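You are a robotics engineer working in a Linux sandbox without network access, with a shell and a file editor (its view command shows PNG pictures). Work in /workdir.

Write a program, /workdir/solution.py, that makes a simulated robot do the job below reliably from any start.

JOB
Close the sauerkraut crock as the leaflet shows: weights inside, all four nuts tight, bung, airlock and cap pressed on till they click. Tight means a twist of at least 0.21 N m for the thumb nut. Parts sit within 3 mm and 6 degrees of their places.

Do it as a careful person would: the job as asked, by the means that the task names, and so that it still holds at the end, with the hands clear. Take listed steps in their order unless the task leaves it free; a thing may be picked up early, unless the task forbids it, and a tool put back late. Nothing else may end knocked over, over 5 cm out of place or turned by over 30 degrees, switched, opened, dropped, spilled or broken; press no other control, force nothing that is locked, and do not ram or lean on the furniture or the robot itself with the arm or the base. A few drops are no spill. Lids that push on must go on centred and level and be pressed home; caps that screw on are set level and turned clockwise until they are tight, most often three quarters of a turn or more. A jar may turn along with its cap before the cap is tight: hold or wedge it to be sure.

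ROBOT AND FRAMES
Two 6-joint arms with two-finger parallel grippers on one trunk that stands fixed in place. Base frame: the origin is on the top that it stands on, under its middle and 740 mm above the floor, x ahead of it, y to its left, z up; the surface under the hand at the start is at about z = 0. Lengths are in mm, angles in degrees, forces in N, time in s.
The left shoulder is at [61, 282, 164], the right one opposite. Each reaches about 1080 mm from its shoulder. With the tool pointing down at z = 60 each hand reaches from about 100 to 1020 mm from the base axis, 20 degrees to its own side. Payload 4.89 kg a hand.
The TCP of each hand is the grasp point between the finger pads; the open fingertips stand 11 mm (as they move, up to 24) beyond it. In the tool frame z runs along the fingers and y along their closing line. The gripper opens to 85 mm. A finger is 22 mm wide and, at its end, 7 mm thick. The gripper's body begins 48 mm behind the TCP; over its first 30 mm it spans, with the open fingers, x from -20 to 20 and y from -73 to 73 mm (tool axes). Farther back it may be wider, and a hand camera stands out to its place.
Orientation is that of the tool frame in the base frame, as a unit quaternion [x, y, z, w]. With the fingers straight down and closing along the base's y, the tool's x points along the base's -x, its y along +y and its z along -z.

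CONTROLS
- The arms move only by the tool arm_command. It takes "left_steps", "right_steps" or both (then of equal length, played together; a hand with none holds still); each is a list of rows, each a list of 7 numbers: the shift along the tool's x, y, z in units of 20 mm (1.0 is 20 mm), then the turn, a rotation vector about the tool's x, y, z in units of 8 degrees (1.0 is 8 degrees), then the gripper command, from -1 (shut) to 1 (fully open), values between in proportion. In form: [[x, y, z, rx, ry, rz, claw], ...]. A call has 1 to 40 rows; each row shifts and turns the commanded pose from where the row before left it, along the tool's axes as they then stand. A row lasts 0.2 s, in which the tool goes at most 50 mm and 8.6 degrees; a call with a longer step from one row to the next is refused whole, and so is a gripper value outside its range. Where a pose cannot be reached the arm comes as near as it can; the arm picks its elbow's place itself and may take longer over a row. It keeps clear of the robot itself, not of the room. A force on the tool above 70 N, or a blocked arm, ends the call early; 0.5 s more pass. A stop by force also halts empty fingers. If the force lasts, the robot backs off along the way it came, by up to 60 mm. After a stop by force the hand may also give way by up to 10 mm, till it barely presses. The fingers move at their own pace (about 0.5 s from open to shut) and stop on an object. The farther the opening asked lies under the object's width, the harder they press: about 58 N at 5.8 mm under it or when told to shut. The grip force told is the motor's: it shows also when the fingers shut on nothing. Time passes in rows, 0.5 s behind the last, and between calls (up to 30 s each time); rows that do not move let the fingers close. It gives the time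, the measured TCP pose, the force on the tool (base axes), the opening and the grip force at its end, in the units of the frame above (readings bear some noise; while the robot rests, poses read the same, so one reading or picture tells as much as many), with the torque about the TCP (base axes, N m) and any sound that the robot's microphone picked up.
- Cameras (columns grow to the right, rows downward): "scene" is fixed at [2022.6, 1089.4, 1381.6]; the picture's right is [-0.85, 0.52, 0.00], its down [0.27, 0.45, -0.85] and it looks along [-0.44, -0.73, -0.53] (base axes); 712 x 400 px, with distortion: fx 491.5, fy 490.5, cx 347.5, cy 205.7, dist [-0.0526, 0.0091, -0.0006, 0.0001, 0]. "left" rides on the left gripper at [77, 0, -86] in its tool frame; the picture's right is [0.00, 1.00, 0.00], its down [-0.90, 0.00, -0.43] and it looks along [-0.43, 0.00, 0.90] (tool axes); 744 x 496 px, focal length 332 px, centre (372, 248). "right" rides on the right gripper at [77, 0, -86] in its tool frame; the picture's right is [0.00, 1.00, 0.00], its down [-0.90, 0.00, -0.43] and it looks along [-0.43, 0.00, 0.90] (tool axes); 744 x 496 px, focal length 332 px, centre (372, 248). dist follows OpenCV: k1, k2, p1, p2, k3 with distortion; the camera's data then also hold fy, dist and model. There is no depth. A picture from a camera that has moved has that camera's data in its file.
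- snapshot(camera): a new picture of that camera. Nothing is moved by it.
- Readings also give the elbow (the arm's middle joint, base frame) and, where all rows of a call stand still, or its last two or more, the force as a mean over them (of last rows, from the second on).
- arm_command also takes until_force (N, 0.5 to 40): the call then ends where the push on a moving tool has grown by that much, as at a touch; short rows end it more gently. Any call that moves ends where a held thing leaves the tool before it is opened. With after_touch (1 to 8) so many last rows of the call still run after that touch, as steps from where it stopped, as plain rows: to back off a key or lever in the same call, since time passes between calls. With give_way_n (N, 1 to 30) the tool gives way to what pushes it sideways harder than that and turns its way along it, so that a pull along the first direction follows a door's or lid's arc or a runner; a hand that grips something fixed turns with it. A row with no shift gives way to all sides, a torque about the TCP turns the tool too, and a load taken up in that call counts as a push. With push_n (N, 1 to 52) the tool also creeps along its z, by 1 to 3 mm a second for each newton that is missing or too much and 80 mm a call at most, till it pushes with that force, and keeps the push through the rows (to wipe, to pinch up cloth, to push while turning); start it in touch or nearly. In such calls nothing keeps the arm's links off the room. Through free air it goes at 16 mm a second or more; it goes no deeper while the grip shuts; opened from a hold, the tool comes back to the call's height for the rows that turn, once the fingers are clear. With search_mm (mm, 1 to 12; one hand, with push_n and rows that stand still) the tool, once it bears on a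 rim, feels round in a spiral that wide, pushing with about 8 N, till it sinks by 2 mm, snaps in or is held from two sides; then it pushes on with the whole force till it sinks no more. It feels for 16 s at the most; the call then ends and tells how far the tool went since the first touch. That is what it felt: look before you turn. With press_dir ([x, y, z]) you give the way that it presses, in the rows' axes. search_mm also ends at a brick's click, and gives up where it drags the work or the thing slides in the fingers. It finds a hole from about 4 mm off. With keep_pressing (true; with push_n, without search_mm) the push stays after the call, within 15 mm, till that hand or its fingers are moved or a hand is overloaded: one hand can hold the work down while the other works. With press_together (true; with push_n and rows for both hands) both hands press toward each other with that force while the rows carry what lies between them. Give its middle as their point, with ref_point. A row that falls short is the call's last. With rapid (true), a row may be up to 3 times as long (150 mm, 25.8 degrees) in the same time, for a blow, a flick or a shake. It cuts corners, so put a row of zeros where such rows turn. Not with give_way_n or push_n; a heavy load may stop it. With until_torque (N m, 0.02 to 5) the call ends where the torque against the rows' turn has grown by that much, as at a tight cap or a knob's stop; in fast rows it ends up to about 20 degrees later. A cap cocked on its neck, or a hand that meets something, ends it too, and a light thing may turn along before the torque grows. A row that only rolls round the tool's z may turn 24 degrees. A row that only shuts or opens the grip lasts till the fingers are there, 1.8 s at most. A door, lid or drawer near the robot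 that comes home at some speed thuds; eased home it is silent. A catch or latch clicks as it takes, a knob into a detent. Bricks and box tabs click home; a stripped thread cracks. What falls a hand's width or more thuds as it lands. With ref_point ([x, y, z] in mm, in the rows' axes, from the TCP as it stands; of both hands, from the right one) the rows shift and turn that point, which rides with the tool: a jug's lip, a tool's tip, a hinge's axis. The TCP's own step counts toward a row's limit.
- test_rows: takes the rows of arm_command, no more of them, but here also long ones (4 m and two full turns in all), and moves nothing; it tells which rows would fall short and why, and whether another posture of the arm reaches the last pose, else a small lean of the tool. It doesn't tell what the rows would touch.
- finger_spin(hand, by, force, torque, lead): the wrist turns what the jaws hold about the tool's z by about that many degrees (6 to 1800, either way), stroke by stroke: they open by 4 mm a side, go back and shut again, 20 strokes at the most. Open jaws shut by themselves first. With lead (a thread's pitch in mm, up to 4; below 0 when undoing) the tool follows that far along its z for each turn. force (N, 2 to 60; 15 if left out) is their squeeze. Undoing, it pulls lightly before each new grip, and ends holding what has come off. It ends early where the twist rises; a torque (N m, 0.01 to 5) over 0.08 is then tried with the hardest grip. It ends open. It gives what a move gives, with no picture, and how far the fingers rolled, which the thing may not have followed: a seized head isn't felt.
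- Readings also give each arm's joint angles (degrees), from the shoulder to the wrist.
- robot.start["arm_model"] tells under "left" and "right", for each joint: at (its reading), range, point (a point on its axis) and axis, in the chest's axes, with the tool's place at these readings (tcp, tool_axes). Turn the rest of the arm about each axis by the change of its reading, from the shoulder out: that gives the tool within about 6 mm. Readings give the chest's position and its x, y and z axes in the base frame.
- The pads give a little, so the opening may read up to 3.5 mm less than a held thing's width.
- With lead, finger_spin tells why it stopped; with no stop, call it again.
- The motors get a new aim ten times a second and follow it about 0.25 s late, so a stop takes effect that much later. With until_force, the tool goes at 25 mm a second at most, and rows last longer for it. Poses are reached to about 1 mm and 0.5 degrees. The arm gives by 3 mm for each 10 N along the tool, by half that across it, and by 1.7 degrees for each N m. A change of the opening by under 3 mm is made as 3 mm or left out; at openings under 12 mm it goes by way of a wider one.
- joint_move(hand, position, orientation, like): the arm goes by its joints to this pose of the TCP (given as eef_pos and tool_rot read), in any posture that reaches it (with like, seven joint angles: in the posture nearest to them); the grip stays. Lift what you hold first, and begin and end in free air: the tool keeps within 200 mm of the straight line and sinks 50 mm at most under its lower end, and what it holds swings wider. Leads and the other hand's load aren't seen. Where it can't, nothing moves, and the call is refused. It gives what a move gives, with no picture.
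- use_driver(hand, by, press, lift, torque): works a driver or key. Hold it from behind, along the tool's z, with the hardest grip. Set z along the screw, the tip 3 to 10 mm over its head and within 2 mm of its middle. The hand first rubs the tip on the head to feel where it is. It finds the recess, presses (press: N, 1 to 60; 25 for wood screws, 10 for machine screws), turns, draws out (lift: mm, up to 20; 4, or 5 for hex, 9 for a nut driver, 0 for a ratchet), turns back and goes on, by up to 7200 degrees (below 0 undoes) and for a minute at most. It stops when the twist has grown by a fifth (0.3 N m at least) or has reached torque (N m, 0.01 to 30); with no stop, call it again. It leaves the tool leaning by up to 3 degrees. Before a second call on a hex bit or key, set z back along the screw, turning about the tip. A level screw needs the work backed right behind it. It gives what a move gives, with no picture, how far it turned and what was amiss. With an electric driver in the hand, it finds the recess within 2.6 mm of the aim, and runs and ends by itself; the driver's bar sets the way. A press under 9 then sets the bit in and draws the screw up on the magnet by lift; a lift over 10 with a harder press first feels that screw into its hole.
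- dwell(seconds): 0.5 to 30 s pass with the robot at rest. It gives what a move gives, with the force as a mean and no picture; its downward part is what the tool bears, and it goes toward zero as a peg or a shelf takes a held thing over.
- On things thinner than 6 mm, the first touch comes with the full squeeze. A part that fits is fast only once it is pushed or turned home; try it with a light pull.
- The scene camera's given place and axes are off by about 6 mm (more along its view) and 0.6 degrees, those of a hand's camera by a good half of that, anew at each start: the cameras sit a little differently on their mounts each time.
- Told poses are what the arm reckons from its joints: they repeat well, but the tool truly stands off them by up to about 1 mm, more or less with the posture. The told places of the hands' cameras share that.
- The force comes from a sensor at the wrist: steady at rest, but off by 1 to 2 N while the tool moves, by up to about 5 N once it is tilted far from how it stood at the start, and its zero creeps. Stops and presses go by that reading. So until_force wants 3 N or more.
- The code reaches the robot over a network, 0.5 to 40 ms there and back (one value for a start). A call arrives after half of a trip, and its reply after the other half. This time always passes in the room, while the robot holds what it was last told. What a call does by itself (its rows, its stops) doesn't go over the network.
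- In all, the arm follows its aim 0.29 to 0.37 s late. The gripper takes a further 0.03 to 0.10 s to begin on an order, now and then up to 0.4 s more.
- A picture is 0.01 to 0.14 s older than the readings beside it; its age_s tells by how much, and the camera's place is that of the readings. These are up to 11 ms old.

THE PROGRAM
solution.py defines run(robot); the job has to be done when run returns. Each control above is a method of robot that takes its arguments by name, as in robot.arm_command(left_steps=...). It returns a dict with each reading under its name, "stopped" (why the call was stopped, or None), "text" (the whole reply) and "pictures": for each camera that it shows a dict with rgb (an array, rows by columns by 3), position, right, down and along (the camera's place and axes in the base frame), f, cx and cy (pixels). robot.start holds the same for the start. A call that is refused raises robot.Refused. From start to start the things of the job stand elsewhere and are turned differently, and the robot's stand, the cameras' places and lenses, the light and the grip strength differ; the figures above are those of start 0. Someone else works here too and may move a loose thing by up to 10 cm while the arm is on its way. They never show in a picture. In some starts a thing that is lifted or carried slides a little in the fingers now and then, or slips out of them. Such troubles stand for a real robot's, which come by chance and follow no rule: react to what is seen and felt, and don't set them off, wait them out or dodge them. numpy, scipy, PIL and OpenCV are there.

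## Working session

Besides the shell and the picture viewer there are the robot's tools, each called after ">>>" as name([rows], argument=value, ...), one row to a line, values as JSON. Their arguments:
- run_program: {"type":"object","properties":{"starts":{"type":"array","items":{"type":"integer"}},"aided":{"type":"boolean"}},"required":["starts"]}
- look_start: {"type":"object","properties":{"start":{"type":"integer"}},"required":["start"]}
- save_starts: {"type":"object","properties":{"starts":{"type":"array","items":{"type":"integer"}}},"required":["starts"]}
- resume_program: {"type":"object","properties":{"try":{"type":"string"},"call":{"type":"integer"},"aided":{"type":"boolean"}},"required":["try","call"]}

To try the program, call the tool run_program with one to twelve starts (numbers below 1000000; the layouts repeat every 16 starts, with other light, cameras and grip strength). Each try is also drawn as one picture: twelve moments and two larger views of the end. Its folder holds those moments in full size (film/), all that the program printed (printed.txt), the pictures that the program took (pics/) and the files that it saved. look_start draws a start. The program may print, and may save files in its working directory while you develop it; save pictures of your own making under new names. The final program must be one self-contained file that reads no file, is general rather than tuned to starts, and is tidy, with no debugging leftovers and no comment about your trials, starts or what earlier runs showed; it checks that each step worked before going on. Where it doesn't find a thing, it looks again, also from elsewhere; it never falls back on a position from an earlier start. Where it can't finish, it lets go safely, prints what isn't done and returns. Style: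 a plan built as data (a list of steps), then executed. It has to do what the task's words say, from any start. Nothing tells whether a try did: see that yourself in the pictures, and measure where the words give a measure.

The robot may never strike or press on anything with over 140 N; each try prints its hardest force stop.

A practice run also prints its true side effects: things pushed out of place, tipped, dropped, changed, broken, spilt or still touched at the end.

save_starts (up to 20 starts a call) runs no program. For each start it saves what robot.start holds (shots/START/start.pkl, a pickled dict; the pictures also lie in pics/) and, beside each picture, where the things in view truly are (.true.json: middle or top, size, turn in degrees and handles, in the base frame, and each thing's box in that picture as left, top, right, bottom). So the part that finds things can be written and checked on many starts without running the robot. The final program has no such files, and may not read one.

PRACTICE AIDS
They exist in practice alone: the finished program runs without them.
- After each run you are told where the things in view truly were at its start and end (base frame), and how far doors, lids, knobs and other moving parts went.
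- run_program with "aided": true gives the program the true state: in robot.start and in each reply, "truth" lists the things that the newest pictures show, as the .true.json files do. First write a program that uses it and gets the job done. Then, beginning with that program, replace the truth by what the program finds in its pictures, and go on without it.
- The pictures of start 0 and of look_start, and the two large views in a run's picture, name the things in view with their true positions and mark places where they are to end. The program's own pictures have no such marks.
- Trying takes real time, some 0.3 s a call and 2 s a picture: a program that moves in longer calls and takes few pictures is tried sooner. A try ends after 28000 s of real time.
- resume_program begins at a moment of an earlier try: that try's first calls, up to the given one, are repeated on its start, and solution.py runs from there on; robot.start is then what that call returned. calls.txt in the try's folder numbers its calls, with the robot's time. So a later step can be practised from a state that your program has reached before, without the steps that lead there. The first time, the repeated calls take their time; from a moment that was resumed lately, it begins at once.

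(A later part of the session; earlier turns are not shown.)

```bash
cd /workdir; cat src/50_arm.py src/60_room.py src/80_plan.py
```

```text
# ---------------------------------------------------------------- the arms

DOWN = np.diag([-1.0, 1.0, -1.0])
JOINTS = [0, 1, 3, 4, 5, 6]
ROW_SHIFT, ROW_TURN = 40.0, 8.0
SINKING = np.array([0, 0, 10, 0, 0, 0.0])
IN_HAND = np.array([8, 1, 8, 2, 12, 3.0])


class Setback(Exception):
    """Something did not go as planned; the step may be tried again."""


def pointing(point, yaw=0.0, pitch=0.0):
    """A pose of the tool with its fingers down, pitched toward its camera."""
    return Pose(point, turn(Z, yaw) @ turn(Y, pitch) @ DOWN)


def line(start, goal, shift=ROW_SHIFT):
    """The poses after each row of a straight move."""
    twist = start.twist_to(goal)
    count = 1 + int(max(np.linalg.norm(twist[:3]) / shift, np.linalg.norm(twist[3:]) / ROW_TURN))
    return [start.nudged(twist * (i + 1) / count) for i in range(count)]


def sweep(start, goal, extra, bow):
    """The poses of a move that changes lean and roll evenly. It rolls extra degrees more, and bows ahead by bow mm."""
    leans = [swing(-Z, pose.axis) for pose in (start, goal)]
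    rolls = [Pose(R=lean.T @ pose.R @ DOWN).yaw for lean, pose in zip(leans, (start, goal))]
    roll = wrap(rolls[1] - rolls[0])
    roll -= np.copysign(extra, roll)
    first, last = rotvec(leans[0]), rotvec(leans[1])
    count = 1 + int(max((np.linalg.norm(goal.p - start.p) + np.pi * abs(bow)) / ROW_SHIFT,
                        (abs(roll) + np.linalg.norm(last - first)) / ROW_TURN))
    return [Pose(start.p + t * (goal.p - start.p) + bow * np.sin(np.pi * t) * X,
                 turn(first + t * (last - first)) @ turn(Z, rolls[0] + t * roll) @ DOWN)
            for t in np.arange(1, count + 1) / count]


class Chain:
    """Kinematics and bulk of one arm, from the model that the robot tells."""

    UPPER_ARM = 11

    def __init__(self, model, chest):
        self.at = np.array(model["at"])[JOINTS]
        self.limits = np.array(model["range"])[JOINTS]
        self.points = chest(np.array(model["point"])[JOINTS])
        self.axes = unit(np.array(model["axis"])[JOINTS]) @ chest.R.T
        self.cross = np.cross(self.axes[:, None], -np.eye(3))
        self.tool = chest @ Pose(model["tcp"], Rotation.from_matrix(np.array(model["tool_axes"]).T).as_matrix())
        base, shoulder, elbow, wrist1, wrist2, flange = self.points
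        inward, wrist3 = unit(shoulder - base), flange - 100 * self.tool.axis
        rods = [(1, shoulder, shoulder + 12 * inward, 60, 2), (1, shoulder, elbow + 131 * inward, 54, 9),
                (2, elbow, wrist1, 62, 11), (2, wrist1 - 15 * inward, wrist2, 60, 5),
                (3, wrist2 + 0.2 * (wrist2 - wrist3), wrist3, 58, 5),
                (4, wrist3 - 20 * self.tool.axis, wrist3 + 25 * self.tool.axis, 56, 3)]
        self.wrist = Pose(wrist3, self.tool.R)
        self.rods = [(link, np.linspace(a, b, count)) for link, a, b, _, count in rods]
        self.radii = np.concatenate([np.full(count, radius) for *_, radius, count in rods])

    def frames(self, q):
        a = np.radians(q - self.at)[:, None, None]
        turns = np.eye(3) + np.sin(a) * self.cross + (1 - np.cos(a)) * (self.cross @ self.cross)
        return list(itertools.accumulate((Pose(p - R @ p, R) for p, R in zip(self.points, turns)), Pose.__matmul__))

    def balls(self, q):
        """Balls (x, y, z, radius) that cover the links, beginning with the upper arm."""
        frames = self.frames(q)
        return np.c_[np.vstack([frames[link](points) for link, points in self.rods]), self.radii]

    def solve(self, goal, q):
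        """The joint angles nearest to q that put the tool at the goal, or None."""
        goal = goal @ self.tool.inv() @ self.wrist
        for _ in range(25):
            frames = self.frames(q)
            wrist = frames[-1] @ self.wrist
            miss = wrist.twist_to(goal)
            if np.abs(miss).max() < 0.3:
                return q
            axes = np.array([frame.R @ axis for frame, axis in zip(frames, self.axes)])
            levers = wrist.p - [frame(point) for frame, point in zip(frames, self.points)]
            rates = np.c_[np.radians(np.cross(axes, levers)), axes].T
            step = np.linalg.solve(rates.T @ rates + 1e-3 * np.eye(6), rates.T @ miss)
            q = q + step * min(1.0, 30 / np.abs(step).max())
        return None

    def allows(self, q, margin=0.0):
        """Whether the joints keep within their ranges, with neither elbow nor wrist stretched out."""
        return (q is not None and (q > self.limits[:, 0] + margin).all() and (q < self.limits[:, 1] - margin).all()
                and q[2] > 15 + margin and abs(q[4] - 90) < 75 - margin)

    def posture(self, goal):
        """The arm's usual, elbow-up posture for this pose, or None."""
        plain = Pose(goal.p, swing(-Z, goal.axis) @ DOWN)
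        q = self.solve(plain, np.array([10.0, 10.0, 110.0, 120.0, 90.0, 10.0]))
        if q is None:
            return None
        roll = rotvec(plain.R.T @ goal.R)[2] * np.sign(self.axes[5] @ self.tool.axis)
        q = np.r_[q[:5], wrap(q[5] + roll)]
        return q if self.allows(q, margin=10) else None


class Arm:
    """One arm with its gripper and camera. hold is the tool's pose in the frame of the part that it holds."""

    def __init__(self, robot, side):
        start = robot.start
        self.robot, self.side, self.sign = robot, side, 1 if side == "left" else -1
        self.chain = Chain(start["arm_model"][side], Pose(start["chest position"], np.array(start["chest axes"]).T))
        self.opening, self.mount, self.clicked = FULL_OPENING, Pose(), False
        self.held = self.hold = None
        self.take_in(start)
        self.camera = self.pose.inv() @ View(start["pictures"][side], self.mount, self.pose, self.width).told
        self.parked = self.bulk

    def take_in(self, reply, aim=None):
        """Notes the readings of a reply, and tells why its call was stopped."""
        stopped = reply["stopped"] or ""
        self.measured = Pose(reply[self.side + "_eef_pos"], Rotation.from_quat(reply[self.side + "_tool_rot"]).as_matrix())
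        on_aim = aim is not None and not stopped and alike(aim, self.measured, 1.5)
        self.pose = aim if on_aim else self.measured
        self.q = np.array(reply[self.side + "_joint angles"])[JOINTS]
        self.width = reply[self.side + "_width"]
        self.clicked |= "snap" in reply["text"]
        if self.held and ("left the tool" in stopped or self.width < KINDS[self.held.kind].grip.width / 2
                          or reply[self.side + "_gripper_force"] < 2):
            lost, self.held = self.held, None
            raise Setback(f"the {lost.kind} slipped out of the fingers")
        return stopped

    def play(self, poses, **options):
        """Runs through the poses, one to a row, and tells why it was stopped."""
        claw = float(np.clip(2 * self.opening / FULL_OPENING - 1, -1, 1))
        for first in range(0, len(poses), 40):
            batch = poses[first:first + 40]
            steps = [a.inv() @ b for a, b in zip([self.pose] + batch, batch)]
            rows = [[*(step.p / 20).tolist(), *(rotvec(step.R) / 8).tolist(), claw] for step in steps]
            stopped = self.take_in(self.robot.arm_command(**{self.side + "_steps": rows}, **options), batch[-1])
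            if stopped:
                return stopped
        return ""

    def follow(self, poses):
        if self.play(poses) or np.linalg.norm(self.pose.p - poses[-1].p) > 8:
            raise Setback(f"the {self.side} arm was held up")

    def glide(self, goal, shift=20.0):
        self.follow(line(self.pose, goal, shift))

    def feel(self, goal, force, shift=5.0):
        """Goes slowly toward the goal, and tells whether it touched something on the way."""
        self.pose = self.measured
        return bool(self.play(line(self.pose, goal, shift), until_force=force))

    def push(self, force, **options):
        """Presses straight down with this force."""
        self.play([self.pose] * 8, push_n=force, press_dir=(-self.pose.R[2]).tolist(), **options)

    def grip(self, opening):
        self.opening = opening
        self.play([self.pose])

    def open_wide(self):
        if self.width < FULL_OPENING - 2:
            self.grip(FULL_OPENING)

    def spin(self, by, torque):
        """Screws the nut between the fingers down. Tells how far they rolled, and whether the torque was met."""
        rolled = 0.0
        while by - rolled > 30:
            reply = self.robot.finger_spin(hand=self.side, by=min(by - rolled, 1800), lead=1.0, torque=torque)
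            stopped = self.take_in(reply)
            stroke = float(re.search(r"fingers rolled:\s*(\S+)", reply["text"])[1])
            rolled += stroke
            if "torque asked" in stopped:
                return rolled, True
            if stopped or stroke < 1:
                raise Setback(f"the nut did not turn well ({stopped})")
        return rolled, False

    def look(self):
        view = View(self.robot.snapshot(camera=self.side)["pictures"][self.side], self.mount, None, self.width)
        self.pose = view.tool = view.told @ self.camera.inv()
        return view

    def follow_slide(self, view):
        """Corrects the hold by how a view shows the held part, which may have slid down or along the pads."""
        guess = view.tool @ self.hold.inv()
        pose, score = plainest(*(fit(self.held.shape, guess, [view], spread, (12, *REACHES), frame=frame)
                                 for spread, frame in ((SINKING, Pose()), (IN_HAND, view.tool))))
        note(f"  in hand {np.round(self.hold.inv().twist_to(view.tool.inv() @ pose), 1)} ({score:.2f})")
        if score < SURE:
            raise Setback(f"the {self.held.kind} sits badly in the fingers")
        self.hold = pose.inv() @ view.tool

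    def gazing(self, point, azimuth, slant, distance):
        """The tool's pose at which the camera looks at a point from that side, slant degrees off the vertical."""
        R = pointing(point, azimuth + 180, angle(self.camera.axis, Z) - slant).R
        return Pose(point - R @ self.camera(distance * Z), R)

    @property
    def hand(self):
        """Balls in the tool's frame that cover the gripper and what it holds."""
        balls = gripper_balls(round(self.width))
        return np.vstack([balls, load_balls(self.held, self.hold)]) if self.held else balls

    @property
    def bulk(self):
        """Balls that cover the whole arm as it stands."""
        return np.vstack([self.chain.balls(self.q), placed(self.hand, self.pose)])


# ---------------------------------------------------------------- planning moves

HOVER = 70.0
STEEPEST = 62.0


def lean_cost(pose):
    lean = angle(pose.axis, -Z)
    return lean / 15 + (lean / 30) ** 2 if lean < STEEPEST else np.inf


class Room:
    """What one arm has to keep clear of: the table, the things on it and the other, parked arm."""

    def __init__(self, arm, other, things, ceiling):
        self.arm, self.ceiling, self.costs = arm, ceiling, {}
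        points = np.vstack([thing.pose(thing.shape.skin) for thing in things] + [np.zeros((1, 3))])
        self.tree = cKDTree(points, balanced_tree=False, compact_nodes=False)
        self.other = other.parked[other.parked[:, 3] > 12]

    def gaps(self, balls):
        """How far each ball is from touching anything."""
        centres = balls[:, :3]
        things = self.tree.query(centres, distance_upper_bound=balls[:, 3].max() + 25)[0]
        other = (distance.cdist(centres, self.other[:, :3]) - self.other[:, 3]).min(1) - 20
        return np.minimum.reduce([things, other, centres[:, 2]]) - balls[:, 3]

    def crowding(self, q):
        """How close a posture comes to things. The upper arm's model is rough, so it is only steered away."""
        upper, lower = np.split(self.gaps(self.arm.chain.balls(q)), [Chain.UPPER_ARM])
        return (max(0.0, 6 - upper.min()) / 4) ** 2 if lower.min() > 0 else np.inf

    def posture_cost(self, pose):
        q = self.arm.chain.posture(pose)
        return np.inf if q is None else self.crowding(q) + (q[5] / 140) ** 4 + (30 / q[2]) ** 2

    def cost(self, pose, opening, way=Z, load=None):
        """How awkward it is to come to a pose along a way, and to leave again with a load; infinite if impossible."""
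        key = np.round(np.r_[pose.p, 100 * pose.R.ravel(), 9 * way, opening]).tobytes()
        if key not in self.costs:
            self.costs[key] = self._cost(pose, gripper_balls(round(opening)), way, load)
        return self.costs[key]

    def _cost(self, pose, hand, way, load):
        if lean_cost(pose) == np.inf:
            return np.inf
        steps = [pose.shifted(share * HOVER * way) for share in (0, 0.17, 0.35, 0.65, 1)]
        steps += line(steps[-1], self.raised(steps[-1], 30))
        gaps = self.gaps(np.vstack([placed(hand, step) for step in steps])).reshape(len(steps), -1).min(0)
        if gaps.min() < 0 or load is not None and self.gaps(np.vstack([placed(load, step) for step in steps[2:]])).min() < 2:
            return np.inf
        return lean_cost(pose) + 0.15 * np.exp(-gaps / 3).sum() + max(map(self.posture_cost, (steps[0], steps[-1])))

    def raised(self, pose, extra=0.0):
        """The pose, lifted as far as needed to take the hand and its load above the ceiling."""
        balls = placed(self.arm.hand, pose)
        return pose.shifted(max(0.0, self.ceiling + extra - (balls[:, 2] - balls[:, 3]).min()) * Z)

    def route(self, goal):
        """The poses of the freest way to a goal above the ceiling, if need be higher up or bowed."""
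        best = np.inf, None
        for lift, bow, roll in itertools.product((0, 80, 160), (0, -90, -180, 90, 160), (0, 360)):
            first, last = self.raised(self.arm.pose, lift), self.raised(goal, lift)
            rise, across = line(self.arm.pose, first, 25), sweep(first, last, roll, bow) + line(last, goal)
            best = min(best, (self.route_cost(rise, across, best[0]), rise + across), key=first_of)
            if best[0] < 1:
                break
        if best[0] == np.inf:
            raise Setback(f"the {self.arm.side} arm has no free way")
        return best[1]

    def route_cost(self, rise, across, limit):
        """How close the arm comes to things on a way; infinite if it is blocked or no better than the limit."""
        chain, hand, q, cost = self.arm.chain, self.arm.hand, self.arm.q, 0.0
        for pose in rise + across:
            q = chain.solve(pose, q)
            if not chain.allows(q, -2 if pose in rise else 0):
                return np.inf
            if pose in across:
                cost = max(cost, self.crowding(q))
                if cost > limit - 1 or self.gaps(placed(hand, pose)).min() < 5:
                    return np.inf
        return cost


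@functools.cache
def holds(name):
    """The poses of the tool, in a part's frame, at which the pads take it, each with a cost."""
    grip, found = KINDS[name].grip, []
    for low, lean in itertools.product(grip.lows, {sign * lean for lean in grip.leans for sign in (1, -1)}):
        R = pointing(Z, 0, lean).R
        tip = (low + PAD_HALF * abs(R[0, 2])) * Z + 6 * R[0, 2] * X
        pose = Pose(tip - finger_reach(grip.width) * R[:, 2], R)
        found += [(2 * grip.lows.index(low), upright(0, 0, 0, 15 * spin) @ upright(0, grip.offset, 0, flip) @ pose)
                  for spin in range(grip.spins) for flip in (0, 180)]
    return found


@dataclass(frozen=True)
class Grasp:
    """A way to take a part: the tool's pose on it, and the direction in which it comes and goes."""
    arm: Arm
    part: Thing
    pose: Pose
    way: np.ndarray

    @property
    def hover(self):
        return self.pose.shifted(HOVER * self.way)


def best_seat(room, name, hold, seats):
    """The cost and the tool's pose of the handiest way to set a held part on one of the seats."""
    return min(((room.cost(seat @ hold, KINDS[name].grip.opening), seat @ hold) for seat in seats), key=first_of)


def best_grasp(room, part, seats, failed=(), near=None):
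    """The cost and the handiest grasp from which the part can go on to a seat; with near, one close to that grasp."""
    picks = []
    for extra, hold in holds(part.kind):
        pose = part.pose @ hold
        if near is None or alike(near.pose, pose, 12):
            for way in (-pose.axis, Z):
                load = load_balls(part, hold) if angle(way, Z) > 10 else None
                cost = extra + room.cost(pose, KINDS[part.kind].grip.opening, way, load)
                if cost < np.inf:
                    cost += sum(1 + 3 * alike(old.pose, pose, 20) for old in failed if old.arm is room.arm)
                    picks.append((cost + angle(way, -pose.axis) / 30, hold, Grasp(room.arm, part, pose, way)))
                    break
    best = np.inf, None
    for cost, hold, grasp in sorted(picks, key=first_of):
        if cost + min(lean_cost(seat @ hold) for seat in seats) < best[0]:
            best = min(best, (cost + best_seat(room, part.kind, hold, seats)[0], grasp), key=first_of)
    return best


# ---------------------------------------------------------------- the plan

WEIGHTS = [Place("weight", upright(0, 0, 88, yaw), "crock") for yaw in (0, 180)]
GASKET = Place("gasket", upright(0, 0, 130), "crock", rest=2.5, drop=2.5)
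LID = Place("lid", upright(0, 0, 137), "crock")
NUTS = [Place("nut", Pose(stud + LID_TOP * Z), "lid", rest=6, proud=2.2, close=True) for stud in STUDS]
BUNG = Place("bung", upright(0, 0, 154), "lid", rest=2.5, close=True, pad=12)
CUP = Place("cup", upright(0, 0, 157), "lid", rest=2, close=True, pad=23)
FLOAT = Place("float", upright(0, 0, 195), "cup", rest=14, drop=14)
CAP = Place("cap", upright(0, 0, 223), "cup", rest=1.5, close=True, pad=16)

PLAN = [
    ("find the crock and its parts", Job.survey),
    ("slide the leaflet out of the arms' way", Job.make_room),
    *[(f"put weight {n} in the crock", Job.put, place) for n, place in enumerate(WEIGHTS, 1)],
    ("lay the gasket on the rim", Job.put, GASKET),
    ("set the lid over the studs", Job.put, LID),
    *[(f"start nut {n} on its stud", Job.start_nut, place) for n, place in enumerate(NUTS, 1)],
    ("tighten the four nuts", Job.tighten, NUTS),
    ("press the bung into the lid", Job.press_on, BUNG),
    ("press the airlock cup into the bung", Job.press_on, CUP),
    ("put the float in the cup", Job.put, FLOAT),
    ("press the cap onto the cup", Job.press_on, CAP),
    ("slide the leaflet back", Job.restore_leaflet),
]
ATTEMPTS = 5


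def carry_out(job, name, action, *arguments):
    """Does one step, looking again after each setback; tells whether it got done."""
    print(name)
    for attempt in range(ATTEMPTS):
        try:
            if attempt:
                job.recover()
                if action is not Job.survey:
                    job.survey()
            action(job, *arguments)
            return True
        except Setback as setback:
            print(f"  setback: {setback}")
    return False


def run(robot):
    job = Job(robot)
    undone = list(itertools.dropwhile(lambda step: carry_out(job, *step), PLAN))
    with contextlib.suppress(Setback):
        job.recover()
    print("NOT DONE: " + "; ".join(name for name, *_ in undone) if undone else "The crock is closed.")
```

```bash
cd /workdir; sed -n 1,260p src/70_job.py
```

```text
# ---------------------------------------------------------------- the work

STOCK = (["tray"], ["stand", "weight", "gasket", "lid"], ["cap", "float", "nut", "cup", "bung"])
LEVEL = np.array([6, 6, 6, 0, 0, 10.0])
AWKWARD, DETOUR = 18.0, 4.0
SHOULDER_SWEEP = 186.0
LEAFLET_EDGE = np.array([17.0, 218.0, 162.0])
LID_TOP = 149.0
TIGHT, SNUG = 0.3, 0.08
PRESSES = (20, 28, 36, 43, 50)


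@dataclass(frozen=True, eq=False)
class Place:
    """Where a part belongs in the crock's frame. It is aimed by its base.

    It is let go rest mm above its seat, or at most proud mm higher, and then sinks by drop mm.
    One that fits closely is pushed in first.
    Fingers that press it home are pad mm apart.
    """
    kind: str
    seat: Pose
    base: str
    rest: float = 0.0
    proud: float = 3.5
    drop: float = 0.0
    close: bool = False
    pad: float = 0.0

    @property
    def height(self):
        """The height at which the part stays once it is let go."""
        return self.seat.p[2] + self.rest - self.drop


class Job:
    """The two arms, what they know of the table, and what they can do."""

    def __init__(self, robot):
        self.arms = [Arm(robot, side) for side in ("left", "right")]
        self.active, self.errand, self.grasp, self.failed, self.taken_from = None, None, None, [], {}
        self.crock, self.others, self.fitted, self.surveys, self.calibrated = None, [], {}, 0, False
        self.leaflet = self.leaflet_home = None

    # ------------------------------------------------------------ knowing

    @property
    def stack(self):
        """The crock and all that is fitted to it."""
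        return [self.crock, *self.fitted.values()] if self.crock else []

    @property
    def landmark(self):
        """What shows best of the stack."""
        return next((thing for thing in self.stack if thing.kind == "lid"), self.crock)

    @property
    def top(self):
        things = [thing for thing in self.stack + self.others if thing.kind != "leaflet"]
        return max(thing.pose(thing.shape.skin)[:, 2].max() for thing in things) if self.crock else 300.0

    @property
    def clicked(self):
        return any(arm.clicked for arm in self.arms)

    def bodies(self, without):
        return [thing.body for thing in self.stack if thing is not without]

    def room(self, arm, without=None):
        other = self.arms[arm is self.arms[0]]
        return Room(arm, other, [thing for thing in self.stack + self.others if thing is not without], self.top + 25)

    def seats(self, place):
        """The poses at which a part is let go, one for each turn at which it fits."""
        seat = (self.crock.pose @ place.seat).shifted(place.rest * Z)
        return [seat @ upright(0, 0, 0, yaw) for yaw in np.arange(0, 360, KINDS[place.kind].period or 15)]

    def nearest_seat(self, place, pose):
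        return min(self.seats(place), key=lambda seat: np.linalg.norm(seat.twist_to(pose)[3:]))

    def misfit(self, place, part, height):
        """How far a part is from its place at that height, as a share of what is allowed."""
        seat = self.nearest_seat(place, part.pose)
        shift = part.middle - seat.shifted((height - seat.p[2]) * Z)(part.shape.middle)
        twist = abs(wrap(part.pose.yaw - seat.yaw)) * (KINDS[place.kind].period > 60)
        note(f"  {place.kind}: off by {np.round(shift, 1)}, tilt {part.pose.tilt:.1f}, turn {twist:.1f} ({part.score:.2f})")
        return max(np.linalg.norm(shift[:2]) / 3, abs(shift[2]) / 3.5, part.pose.tilt / 6, twist / 6)

    def mark(self, place, part):
        """Counts a part as fitted."""
        part.pose = self.nearest_seat(place, part.pose).shifted(-place.drop * Z)
        self.fitted[place] = part

    def shift_stack(self, base, pose):
        """Moves the crock and all on it so that one of them comes to this pose."""
        period = KINDS[base.kind].period
        yaw = wrap(pose.yaw - base.pose.yaw, period) if period else 0.0
        change = upright(*pose.p[:2], 0, yaw) @ upright(*-base.pose.p[:2], 0)
        for thing in self.stack:
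            thing.pose = change @ thing.pose

    def track(self, name, views):
        """Corrects the crock's place by how the views show that part of it."""
        base = next(thing for thing in self.stack if thing.kind == name)
        fits = [fit(base.shape, base.pose, views, FLAT, REACHES, self.bodies(base))]
        if fits[0][1] < CLEAR and not KINDS[name].colour:
            fits += [fit(base.shape, seen.pose, views, FLAT, REACHES, self.bodies(base))
                     for seen in find(name, views, self.others, square(base.pose.p, 200), base.pose.p[2])]
        pose, score = max(fits, key=operator.itemgetter(1))
        note(f"  track {name} {np.round(base.pose.twist_to(pose)[[0, 1, 5]], 1)} ({score:.2f}) {len(fits)}")
        if score < SURE:
            raise Setback(f"the {name} is not where it was")
        self.shift_stack(base, pose)

    # ------------------------------------------------------------ moving

    def travel(self, arm, goal):
        """Takes a hand over a pose, at a height that clears the crock, with the other hand out of the way."""
        if self.active not in (None, arm):
            self.park(self.active)
        self.active, room = arm, self.room(arm)
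        arm.follow(room.route(room.raised(goal)))

    def park(self, arm):
        arm.follow(self.room(arm).route(pointing((290, 310 * arm.sign, 650))))
        self.active, arm.parked = None, arm.bulk

    def look_from(self, arm, pose):
        self.travel(arm, pose)
        arm.open_wide()
        return arm.look()

    def look_back(self, arm):
        return self.look_from(arm, pointing((420, 220 * arm.sign, 400), 0, 45))

    def approach(self, arm, pose):
        """Looks from above a pose, feels its way down to it and looks again."""
        views = [self.look_from(arm, pose)]
        if arm.feel(pose, 8):
            raise Setback("something is in the way")
        return views + [arm.look()]

    def gaze(self, arm, point, azimuth, slant, distance):
        """A view of a point from about that side."""
        room = self.room(arm)
        poses = [room.raised(arm.gazing(point, azimuth + off, slant, distance)) for off in (0, 15, -15, 30, -30, 60, -60)]
        return self.look_from(arm, min(poses, key=lambda pose: room.cost(pose, FULL_OPENING) + poses.index(pose)))

    # ------------------------------------------------------------ looking

    def survey(self):
        """Looks over the table and round the crock, each time from other places, and finds everything anew."""
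        aside = (0, 1, -1)[self.surveys % 3]
        self.surveys += 1
        back, wide = [], []
        for arm in self.arms:
            back.append(self.look_back(arm))
            wide.append(self.look_from(arm, pointing((500 + 50 * aside, (290 - 70 * abs(aside)) * arm.sign, 410), 25 * aside, 12)))
            self.park(arm)
            if not self.calibrated:
                arm.mount = back[-1].mount = mount_from_fingers(wide[-1])
        self.others = []
        self.find_leaflet(back)
        self.find_crock(wide)
        views = wide + self.walk_round(20 * aside)
        if not self.fitted:
            self.crock.pose = label_side(self.crock.pose, views)
        self.take_stock(views)

    def find_leaflet(self, views):
        seen = choose(find("leaflet", views, [], BACK_OF_TABLE), [])
        if not seen:
            raise Setback("the leaflet is not to be seen")
        self.others = seen + [thing for thing in self.others if thing is not self.leaflet]
        self.leaflet, self.leaflet_home = seen[0], self.leaflet_home or seen[0]
        note(f"  leaflet {seen[0].pose.p} {seen[0].pose.yaw:.1f} ({seen[0].score:.2f})")

    def find_crock(self, views):
        """Finds the crock; a part that has fallen on it may hide it, and then it counts as unmoved."""
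        base = self.landmark
        name, floor = (base.kind, base.pose.p[2]) if base else ("crock", 0.0)
        seen = choose(find(name, views, self.others, floor=floor), [])
        if seen and base:
            self.shift_stack(base, seen[0].pose)
        elif seen:
            self.crock = seen[0]
        elif not base:
            raise Setback("the crock is not to be seen")

    def walk_round(self, aside):
        """Views of the crock from all round; the first time, they show how the cameras truly sit."""
        views = []
        for arm in self.arms:
            own = [self.gaze(arm, self.crock.pose(90 * Z), arm.sign * side + aside, slant, distance)
                   for side, slant, distance in ((170, 42, 320), (110, 30, 270), (45, 42, 320))]
            self.find_crock(own)
            if not self.calibrated:
                arm.mount, self.crock.pose = calibrate(own, self.crock.pose)
                for view in own:
                    view.mount = arm.mount
                    self.track("crock", [view])
            views += own
        self.calibrated = True
        return views

    def take_stock(self, views):
        """Finds the loose things. A part of the kind last handled may also have fallen on the crock, or into place."""
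        place = self.errand
        for names in STOCK:
            known = self.stack + self.others
            wanted = [name for name in names if sum(thing.kind == name for thing in known) < KINDS[name].count]
            seen = [thing for name in wanted for thing in find(name, views, known)]
            if place and place.kind in wanted:
                for floor in (place.height, LID_TOP if self.landmark.kind == "lid" else place.height + 20):
                    seen += find(place.kind, views, self.others, square(self.crock.pose.p, 110), floor, self.stack)
            self.others += choose(seen, self.others + [thing for thing in self.stack if thing.kind in ("crock", *wanted)])
        for part in list(self.others):
            if place and place not in self.fitted and part.kind == place.kind and self.misfit(place, part, place.height) < 2:
                self.others.remove(part)
                self.mark(place, part)

    def recognise(self, part, views):
        """Finds a loose part again in close views, also if it has been moved."""
        known = [thing for thing in self.stack + self.others if thing is not part]
        if part.pose.p[2] > 60:
            found, least = [refit(part.kind, part.pose, views, LOOSE, solids(known))], CLEAR
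        else:
            found, least = find(part.kind, views, known, square(part.middle, 140)), SURE
        seen = max(found, key=score_of, default=None)
        note(f"  recognised {seen and (seen.pose.p, seen.pose.tilt, seen.score)}")
        if seen is None or seen.score < least:
            self.others.remove(part)
            raise Setback(f"the {part.kind} is not where it was")
        part.pose, part.score = seen.pose, seen.score

    def inspect(self, place):
        """The part at a place as it shows from two sides, and whether it sits there."""
        part, arm = self.fitted[place], self.active or self.arms[0]
        views = [self.gaze(arm, part.middle, arm.sign * side, 30, 190) for side in (165, 75)]
        self.track(place.base, views)
        guesses = [part.pose @ upright(0, 0, 0, yaw) for yaw in ((0, 20, 40) if place.kind == "nut" else (0,))]
        seen = settle(place.kind, guesses, views, self.bodies(part), LEVEL)
        return seen, self.misfit(place, seen, part.pose.p[2]) < 1 and seen.score > SURE

    def confirm(self, place):
        """Checks that a part which has been fastened is home."""
        self.fitted[place].pose.p[2] = place.seat.p[2]
        if not self.inspect(place)[1]:
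            raise Setback(f"the {place.kind} is not home")

    # ------------------------------------------------------------ handling

    def plan_grasp(self, part, seats):
        """The cost and the handiest grasp with either arm; those like a failed one count as awkward."""
        return min((best_grasp(self.room(arm, part), part, seats, self.failed) for arm in self.arms), key=first_of)

    def plan_detour(self, part, seats):
        """The cost, the grasp and the poses for first laying a part down better, where the lid has left room."""
        tilt = max(rest for rest in KINDS[part.kind].rests if rest <= min(90, part.pose.tilt + 15))
        spot = self.taken_from["lid"]
```

```bash
cd /workdir; sed -n 260,500p src/70_job.py; cat dev/t2.sh dev/tail.py dev/data.py
```

```text
        spot = self.taken_from["lid"]
        rests = [lying(part.shape, tilt, azimuth, spot, spot[2]) for azimuth in range(0, 360, 45 if tilt else 360)]
        onward = [(self.plan_grasp(Thing(part.kind, rest), seats)[0], rest) for rest in rests]
        plans = []
        for later, rest in sorted(onward, key=first_of)[:3]:
            poses = [rest @ upright(0, 0, 0, yaw) for yaw in range(0, 360, 15)]
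            first, grasp = self.plan_grasp(part, poses)
            plans.append((first + later + DETOUR, grasp, poses))
        return min(plans, key=first_of)

    def fetch(self, place):
        """Takes a loose part for this place after a close look at it. One that lies badly is first laid better."""
        for _ in range(5):
            parts = [thing for thing in self.others if thing.kind == place.kind]
            if not parts:
                raise Setback(f"no {place.kind} is to be seen")
            part, seats = max(parts, key=lambda thing: thing.score + thing.pose.p[2] / 100), self.seats(place)
            plans = [(*self.plan_grasp(part, seats), seats)]
            if plans[0][0] > AWKWARD and KINDS[part.kind].colour:
                plans.append(self.plan_detour(part, seats))
            note(f"  costs {[round(float(plan[0]), 1) for plan in plans]}")
            _, grasp, goals = min(plans, key=first_of)
            if grasp is None:
                raise Setback(f"the {place.kind} cannot be taken as it lies")
            self.grasp = grasp
            self.recognise(part, self.approach(grasp.arm, grasp.hover))
            _, grasp = best_grasp(self.room(grasp.arm, part), part, goals, self.failed, near=grasp)
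            if grasp:
                arm = self.take(grasp)
                if goals is seats:
                    return arm
                self.set_down(arm, best_seat(self.room(arm), part.kind, arm.hold, goals)[1], Z)
        raise Setback(f"the {place.kind} keeps looking different")

    def take(self, grasp):
        """Grips a part, sees how it sits in the fingers and lifts it."""
        arm, part, grip = grasp.arm, grasp.part, KINDS[grasp.part.kind].grip
        self.grasp = grasp
        self.failed.append(grasp)
        arm.glide(grasp.hover)
        arm.grip(grip.opening)
        if arm.feel(grasp.pose, 5, shift=4) and np.linalg.norm(arm.pose.p - grasp.pose.p) > 2:
            raise Setback(f"the fingers met something on their way to the {part.kind}")
        arm.grip(grip.squeeze)
        if not -4 < arm.width - grip.width < 3:
            arm.grip(grip.opening)
            raise Setback(f"the fingers missed the {part.kind}")
        self.others.remove(part)
        self.taken_from.setdefault(part.kind, part.pose.p)
        view = arm.look()
        pose, score = plainest(*(fit(part.shape, part.pose, [view], spread, REACHES, self.bodies(None)) for spread in (FLAT, LOOSE)))
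        note(f"  gripped {np.round(part.pose.twist_to(pose), 1)} ({score:.2f})")
        arm.held, arm.hold = part, pose.inv() @ view.tool
        if arm.feel(grasp.pose.shifted(20 * grasp.way), 20):
            self.others.append(self.let_go(arm, grasp.way))
            raise Setback(f"the {part.kind} is stuck")
        self.failed.pop()
        arm.glide(grasp.hover, 10)
        return arm

    def let_go(self, arm, way=Z):
        """Opens the fingers a little and draws back; gives the part, with the pose at which it was left."""
        part, arm.held = arm.held, None
        part.pose = arm.measured @ arm.hold.inv()
        arm.grip(KINDS[part.kind].grip.opening)
        arm.glide(arm.pose.shifted(HOVER * way), 12)
        return part

    def set_down(self, arm, pose, way):
        """Brings a held part to a pose of the tool along a way, and lets go where it rests."""
        hover = pose.shifted(HOVER * way)
        if not alike(arm.pose, pose, 3):
            self.travel(arm, hover)
            if not arm.feel(hover, 5):
                arm.feel(pose.shifted(-4 * Z), 4, shift=3)
        self.others.append(self.let_go(arm, way))

    def aim(self, arm, place):
        """Brings a held part over its place, sees how both stand, and gives the tool's pose for letting go."""
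        part = arm.held
        cost, pose = best_seat(self.room(arm), part.kind, arm.hold, self.seats(place))
        if cost == np.inf:
            raise Setback(f"the {part.kind} cannot reach its place as it is held")
        hover = pose.shifted((self.top + 14 - (pose @ arm.hold.inv()).p[2]) * Z)
        self.travel(arm, hover.shifted(40 * Z - 35 * hover.R[:, 0]))
        views = [arm.look()]
        arm.glide(hover)
        views.append(arm.look())
        arm.follow_slide(views[-1])
        for view in views:
            view.load = [(part.shape, view.tool @ arm.hold.inv())]
        self.track(place.base, views)
        held = arm.pose @ arm.hold.inv()
        goal = self.nearest_seat(place, held)
        arm.glide(goal.shifted((held.p[2] - goal.p[2]) * Z) @ arm.hold, 10)
        return goal @ arm.hold

    def install(self, place):
        """Fetches a part, feels it into its place and lets go."""
        arm = self.fetch(place)
        for hand in self.arms:
            hand.clicked = False
        goal = self.aim(arm, place)
        touched = arm.feel(goal.shifted(8 * Z), 4, shift=3) or arm.feel(goal.shifted(-5 * Z), 4, shift=2)
        note(f"  touch at {arm.measured.p - goal.p}")
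        if touched and place.close:
            arm.push(10)
        note(f"  pushed to {arm.measured.p[2] - goal.p[2]:.1f}")
        if touched and arm.measured.p[2] > goal.p[2] + place.proud - 0.5:
            arm.push(10, search_mm=3)
            note(f"  searched to {arm.measured.p - goal.p}")
        if not touched or not -6 < arm.measured.p[2] - goal.p[2] < place.proud:
            raise Setback(f"the {place.kind} does not go to its place")
        self.mark(place, self.let_go(arm))

    def reach_down(self, place, low, opening):
        """Brings an empty, upright hand over a fitted part; gives its pose with the fingertips low mm up the part."""
        part = self.fitted[place]

        def poses():
            return [pointing(part.pose.p + (low + finger_reach(opening)) * Z, yaw) for yaw in range(0, 360, 30)]

        options = [(room.cost(pose, opening) + (room.arm is not self.active), room.arm, index)
                   for room in (self.room(arm, part) for arm in self.arms) for index, pose in enumerate(poses())]
        cost, arm, index = min(options, key=first_of)
        if cost == np.inf:
            raise Setback(f"the {place.kind} is out of reach")
        self.track(place.base, self.approach(arm, poses()[index].shifted(45 * Z)))
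        arm.glide(poses()[index].shifted(45 * Z))
        arm.grip(opening)
        return arm, poses()[index]

    def turn_nut(self, place, by, torque):
        """Screws a nut down by so many degrees at most; tells how far it went and whether it met the torque."""
        nut, grip = self.fitted[place], KINDS["nut"].grip
        arm, pose = self.reach_down(place, grip.lows[0], grip.opening)
        if arm.feel(pose, 5, shift=4) and arm.measured.p[2] > pose.p[2] + 3:
            raise Setback("the fingers met something on their way to the nut")
        rolled, met = arm.spin(by, torque)
        nut.pose.p[2] = max(place.seat.p[2], nut.pose.p[2] - rolled / 360)
        print(f"  nut turned by {rolled:.0f} degrees" + f", to {torque} N m" * met)
        arm.grip(grip.opening + 4)
        arm.glide(arm.pose.shifted(HOVER * Z))
        return rolled, met

    def slide_leaflet(self, goal):
        """Pushes the leaflet along its length toward a point, with shut fingertips against its edge."""
        for _ in range(3):
            leaflet = self.leaflet
            by = leaflet.pose.inv()(goal)[1]
            arm = self.arms[int(by > 0)]
            first, last = (leaflet.pose @ pointing(LEAFLET_EDGE * [1, arm.sign, 1] + y * Y, 0, 40) for y in (14 * arm.sign, by))
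            note(f"  slide by {by:.0f} costs {self.room(arm).cost(first, 0):.1f} {self.room(arm, leaflet).cost(last, 0):.1f}")
            if abs(by) < 10 or self.room(arm).cost(first, 0) + self.room(arm, leaflet).cost(last, 0) == np.inf:
                return
            self.travel(arm, first.shifted(HOVER * Z))
            arm.grip(0)
            if not arm.feel(first, 5):
                arm.feel(last, 15)
                arm.glide(arm.pose.shifted(14 * arm.sign * leaflet.pose.R[:, 1]))
            arm.glide(arm.pose.shifted(HOVER * (X + Z)))
            self.find_leaflet([self.look_back(arm)])

    def recover(self):
        """Lets go safely, and takes both hands out of the way."""
        arm = self.active
        if arm and arm.held:
            self.set_down(arm, self.grasp.pose, self.grasp.way)
        if arm:
            arm.play([arm.pose.shifted(5 * Z)])
            self.park(arm)

    # ------------------------------------------------------------ the steps

    def make_room(self):
        """Slides the leaflet aside if it stands so close to a shoulder that the upper arm would sweep it along."""
        edges = self.leaflet.pose(self.leaflet.shape.points)
        left, right = (np.linalg.norm((edges - arm.chain.points[0])[:, :2], axis=1).min() for arm in self.arms)
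        if min(left, right) < SHOULDER_SWEEP:
            shift = SHOULDER_SWEEP + 25 - min(left, right)
            self.slide_leaflet(self.leaflet.pose(np.copysign(shift, left - right) * Y))

    def restore_leaflet(self):
        self.slide_leaflet(self.leaflet_home.pose.p)
        if gap(self.leaflet, self.leaflet_home) > 45:
            raise Setback("the leaflet is not back in its place")

    def put(self, place):
        """Sets a part at its place, unless it is there, and sets it anew if it sits badly."""
        if place is not self.errand:
            self.errand, self.failed = place, []
        for _ in range(3):
            if place not in self.fitted:
                self.install(place)
            seen, sits = self.inspect(place)
            if sits:
                return
            del self.fitted[place]
            if seen.score < CLEAR:
                break
            self.others.append(seen)
        raise Setback(f"the {place.kind} is not at its place")

    def start_nut(self, place):
        """Sets a nut on its stud and runs it most of the way down."""
        self.put(place)
        self.turn_nut(place, 360 * (self.fitted[place].pose.p[2] - place.seat.p[2] - 1.5), SNUG)

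    def tighten(self, places):
        """Tightens the nuts crosswise, round after round, until none of them gives any more."""
        for _ in range(4):
            results = [self.turn_nut(place, 1400, TIGHT) for place in places]
            if all(met and rolled < 30 for rolled, met in results):
                break
        else:
            raise Setback("the nuts do not stay tight")
        for place in places:
            self.confirm(place)

    def press_on(self, place):
        """Sets a part at its place and presses it home with the fingertips, harder and harder till it clicks."""
        self.put(place)
        if not self.clicked:
            arm, pose = self.reach_down(place, self.fitted[place].shape.bounds[1, 2], place.pad)
            if not arm.feel(pose.shifted(-8 * Z), 4, shift=3):
                raise Setback(f"the fingers missed the {place.kind}")
            for force in itertools.takewhile(lambda _: not self.clicked, PRESSES):
                arm.push(force)
            arm.play(line(arm.pose, pose.shifted(HOVER * Z), 20))
        self.confirm(place)
        print("  it clicked home" if self.clicked else f"  no click was heard, but it is home after {PRESSES[-1]} N")


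#!/bin/bash
# t2.sh run fromcall tocall
awk -v a=$2 -v b=$3 '{ if ($1 ~ /^[0-9]+$/) n=$1; if (n>=a && n<=b && $2!="snap") print }' /workdir/runs/$1/trace.txt | sed "s/arm_co //; s/_steps'//; s/'//g; s/stopped in row/STOP/; s/the force on the tool changed by as much as was asked.*/touch/; s/; the commanded pose.*//; s/until_force/uf/; s/ F=\[/ [/; s/, /,/g; s/ t=[0-9.]*//" | sed "s/stops so far[^|]*//" | cut -c1-${4:-150}


# ---- dev tail
import pickle, time, traceback, os
np.set_printoptions(suppress=True,precision=1,linewidth=200)
PLACES=[*WEIGHTS,GASKET,LID,*NUTS,BUNG,CUP,FLOAT,CAP]
class Spy:
    def __init__(s,robot,n=0):
        s.r,s.start,s.Refused,s.n,s.f,s.truth,s.t=robot,robot.start,robot.Refused,n,open('trace.txt','w'),{},0
        s.views=[]; s.note(robot.start)
    def note(s,r):
        for t in r.get('truth') or []:
            L=s.truth.setdefault(t['name'],[]); key=(tuple(t['centre']),t.get('tilt'))
            if not any(np.abs(np.array(c)-t['centre']).max()<1.5 and abs((ti or 0)-(t.get('tilt') or 0))<2 for c,ti in L):
                L.append(key); s.f.write(f"      T {t['name']} {t['centre']} yaw {t.get('yaw')} tilt {t.get('tilt')} z {t.get('foot_top_z')}\n")
    def __getattr__(s,name):
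        def call(**kw):
            r=getattr(s.r,name)(**kw); s.n+=1; s.t=r.get('time',s.t)
            side='left' if 'left_steps' in kw or 'left' in (kw.get('hand'),kw.get('camera')) else 'right'
            opts={k:(len(v) if k.endswith('steps') else v) for k,v in kw.items() if k not in('hand','press_dir')}
            extra=[l for l in r['text'].split('\n') if l.strip() and not l.startswith(('left','right','chest','time','truth'))]
            if name=='snapshot': s.f.write(f"{s.n} snap {side}\n")
            else: s.f.write(f"{s.n} t={s.t} {name[:6]} {opts} p={r[side+'_eef_pos']} w={r[side+'_width']} g={r[side+'_gripper_force']} F={r[side+'_ft_force']} {' | '.join(extra)[:170]}\n")
            s.note(r); s.f.flush()
            return r
        return call
def pk(p): return (p.p,p.R)
def dump(job):
    return dict(arms=[dict(mount=pk(a.mount),camera=pk(a.camera),parked=a.parked,opening=a.opening) for a in job.arms],
        start={k:job.arms[0].robot.start0[k] for k in ('arm_model','chest position','chest axes')},
        active=job.arms.index(job.active) if job.active else None,surveys=job.surveys,calibrated=job.calibrated,taken=job.taken_from,home=job.leaflet_home and pk(job.leaflet_home.pose),
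        crock=job.crock and pk(job.crock.pose),others=[(t.kind,pk(t.pose),t.score) for t in job.others],
        fitted=[(PLACES.index(p),pk(t.pose)) for p,t in job.fitted.items()])
def restore(spy,d):
    st=dict(spy.start); st.update(d['start']); st['pictures']={s:spy.snapshot(camera=s)['pictures'][s] for s in ('left','right')}
    spy.start=spy.start0=st; job=Job(spy)
    for a,e in zip(job.arms,d['arms']): a.mount,a.camera,a.parked,a.opening=Pose(*e['mount']),Pose(*e['camera']),e['parked'],e['opening']
    job.active=None if d['active'] is None else job.arms[d['active']]; job.surveys,job.calibrated=d['surveys'],d['calibrated']
    job.crock=Thing('crock',Pose(*d['crock'])); job.others=[Thing(k,Pose(*p),sc) for k,p,sc in d['others']]
    job.fitted={PLACES[i]:Thing(PLACES[i].kind,Pose(*p)) for i,p in d['fitted']}
    job.taken_from=d.get('taken') or {'lid':[p[0] for k,p,sc in pickle.load(open(RESUME[0],'rb'))[1][1]['others'] if k=='lid'][0]}
    job.leaflet=[t for t in job.others if t.kind=='leaflet'][0]; job.leaflet_home=Thing('leaflet',Pose(*d['home'])) if d.get('home') else job.leaflet
    return job
_look=Arm.look
def look(arm):
    v=_look(arm); arm.robot.views.append((arm.robot.n,arm.side,pk(v.told),pk(v.mount),pk(v.tool),v.width,arm.held and (arm.held.kind,pk(arm.hold)))); return v
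Arm.look=look
_print=print
def run(robot):
    global print,note
    first=0; T0=time.time()
    if RESUME:
        S=pickle.load(open(RESUME[0],'rb')); first=RESUME[1]; n,d=S[first]
        spy=Spy(robot,n); job=restore(spy,d)
    else:
        spy=Spy(robot); spy.start0=spy.start; job=Job(spy)
    def print(*a):
        if any(k in str(a[0]) for k in ('setback','Trace','OK','FAILED')): _print(f'[{spy.n}]',str(a[0])[-500:],*a[1:])
        spy.f.write('>> '+' '.join(map(str,a))+'\n')
    def note(a): spy.f.write('>> '+a+'\n')
    S={}; ok=True
    try:
        for i,step in list(enumerate(PLAN))[first:STOP]:
            S[i]=(spy.n,dump(job)); pickle.dump(S,open('state.pkl','wb'))
            spy.f.write(f'==== step {i} at call {spy.n}\n')
            ok=carry_out(job,*step)
            if i==0:
                spy.f.write(str([Pose().twist_to(a.mount) for a in job.arms])+'\n')
                for t in job.stack+job.others: spy.f.write(f'   S {t.kind} {t.pose(t.shape.bounds.mean(0)) if t.kind!="leaflet" else t.pose.p} yaw {t.pose.yaw:.0f} tilt {t.pose.tilt:.0f} {t.score:.2f}\n')
            if not ok: break
        S[i+1]=(spy.n,dump(job)); pickle.dump(S,open('state.pkl','wb'))
        job.recover()
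    except Exception:
        print(traceback.format_exc()); ok=False
    pickle.dump(spy.views,open('views.pkl','wb'))
    print('OK' if ok else 'FAILED',f'sim {spy.t:.0f} real {time.time()-T0:.0f} calls {spy.n}')
import sys; sys.path.insert(0,'/workdir/dev')
from viz import *
exec(load_src(int(os.environ.get('UPTO',99))))
def note(a): pass
np.set_printoptions(suppress=True,precision=1,linewidth=190)
def views_of(LOG):
    out=[]
    for tag,side,rgb,p,R,mp,mR,tp,tR,w in LOG:
        v=View(dict(rgb=rgb,position=p,right=R[:,0],down=R[:,1],along=R[:,2],f=332.,cx=372,cy=248),Pose(mp,mR),Pose(tp,tR),w); v.tag=tag; v.side=side; out.append(v)
    return out
def survey(s):
    LOG,T=pickle.load(open(glob.glob(f'/workdir/runs/01[56]_start{16+s}/log.pkl')[0],'rb'))
    return views_of(LOG),T
def mont(ims,cols,out='/tmp/m1.png'):
    h=max(i.shape[0] for i in ims); w=max(i.shape[1] for i in ims); rows=(len(ims)+cols-1)//cols
    M=np.zeros((rows*h,cols*w,3),np.uint8)
    for k,i in enumerate(ims): M[k//cols*h:k//cols*h+i.shape[0],k%cols*w:k%cols*w+i.shape[1]]=i if i.ndim==3 else i[...,None]
    s=min(1,2000/M.shape[1],1400/M.shape[0])
    if s<1: M=cv2.resize(M,None,fx=s,fy=s,interpolation=cv2.INTER_AREA)
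    cv2.imwrite(out,M[...,::-1])
def calibrated(s):
    f=f'/tmp/cache/cal{s}.pkl'
    V,T=survey(s)
    if not os.path.exists(f):
        c=[t for t in T if 'kraut' in t['name']][0]; M={}
        for side in ('left','right'):
            C=[v for v in V if v.side==side and v.tag=='cal']; m=mount_from_fingers(C[0])
            for v in C: v.mount=m
            m2,ck=calibrate(C,upright(*c['centre'][:2],0,c['yaw'])); M[side]=(m2.p,m2.R,m.p)
            print(s,side,m.p,Pose().twist_to(m2),ck.p-c['centre'],round(ck.yaw-c['yaw'],1))
        pickle.dump(M,open(f,'wb'))
    M=pickle.load(open(f,'rb'))
    for v in V: v.mount=Pose(*M[v.side][:2]); v.rough=Pose(M[v.side][2])
    return V,T
def crop(v,p,mm=45,size=200):
    c=v.project(np.array(p,float)); r=mm*v.f/np.linalg.norm(v.camera.p-p); k=size/2/r
    return cv2.warpAffine(v.rgb,np.array([[k,0,size/2-k*c[0]],[0,k,size/2-k*c[1]]]),(size,size),flags=cv2.INTER_CUBIC)
def overlay(v,things,col=(0,255,0),im=None):
    im=v.rgb.copy() if im is None else im
    for t in things:
        pts,_=t.shape.contour(t.pose.inv()(v.camera.p)); P=t.pose(pts); P=P[v.shows(P)]
        for u in v.project(P): im[int(round(u[1])),int(round(u[0]))]=col
    return im
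NAME={'kraut crock':'crock','crock leaflet':'leaflet','lid tray':'tray','airlock tray':'tray','stoneware weight':'weight','crock gasket':'gasket','crock lid':'lid','airlock cap':'cap','airlock float':'float','thumb nut':'nut','airlock cup':'cup','rubber bung':'bung'}
def run_views(run):
    out={}
    VV=pickle.load(open(f'/workdir/runs/{run}/views.pkl','rb'))
    FF=sorted(glob.glob(f'/workdir/runs/{run}/pics/*_left.png')+glob.glob(f'/workdir/runs/{run}/pics/*_right.png'),key=lambda f:int(os.path.basename(f).split('_')[0]))[-len(VV):]
    for (n,side,told,mount,tool,w,held),f in zip(VV,FF):
        assert side in f
        def mk(f=f,told=told,mount=mount,tool=tool,w=w,held=held,side=side):
            R=told[1]; v=View(dict(rgb=cv2.imread(f)[...,::-1],position=told[0],right=R[:,0],down=R[:,1],along=R[:,2],f=332.,cx=372,cy=248),Pose(*mount),Pose(*tool),w)
            v.side=side; v.held=held and Thing(held[0],v.tool@Pose(*held[1]).inv()); return v
        mk.held=held and held[0]; out[n]=mk
    return out
def big(v,things,p,mm=30,size=480,cols=((0,255,0),(255,0,0))):
    c=v.project(np.array(p,float)); r=mm*v.f/np.linalg.norm(v.camera.p-p); k=size/2/r
    im=np.ascontiguousarray(crop(v,p,mm,size))
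    for t,col in zip(things,cols):
        pts,_=t.shape.contour(t.pose.inv()(v.camera.p)); P=t.pose(pts)
        for u in (v.project(P)-c)*k+size/2: cv2.circle(im,(int(round(u[0])),int(round(u[1]))),1,col,-1)
    return im
def job_of(run,step):
    n,d=pickle.load(open(f'/workdir/runs/{run}/state.pkl','rb'))[step]
    class F: start=pickle.load(open('/workdir/shots/0/start.pkl','rb'))
    F.start.update(d['start']); job=Job(F); PL=[*WEIGHTS,GASKET,LID,*NUTS,BUNG,CUP,FLOAT,CAP]
    for a,e in zip(job.arms,d['arms']):
        a.mount,a.camera,a.opening=Pose(*e['mount']),Pose(*e['camera']),e['opening']
        a.pose=a.measured=pointing((290,310*a.sign,650)); a.q=a.chain.posture(a.pose); a.parked=a.bulk
    job.crock=Thing('crock',Pose(*d['crock'])); job.others=[Thing(k,Pose(*p),sc) for k,p,sc in d['others']]
    job.fitted={PL[i]:Thing(PL[i].kind,Pose(*p)) for i,p in d['fitted']}; job.calibrated=True
    return job
```

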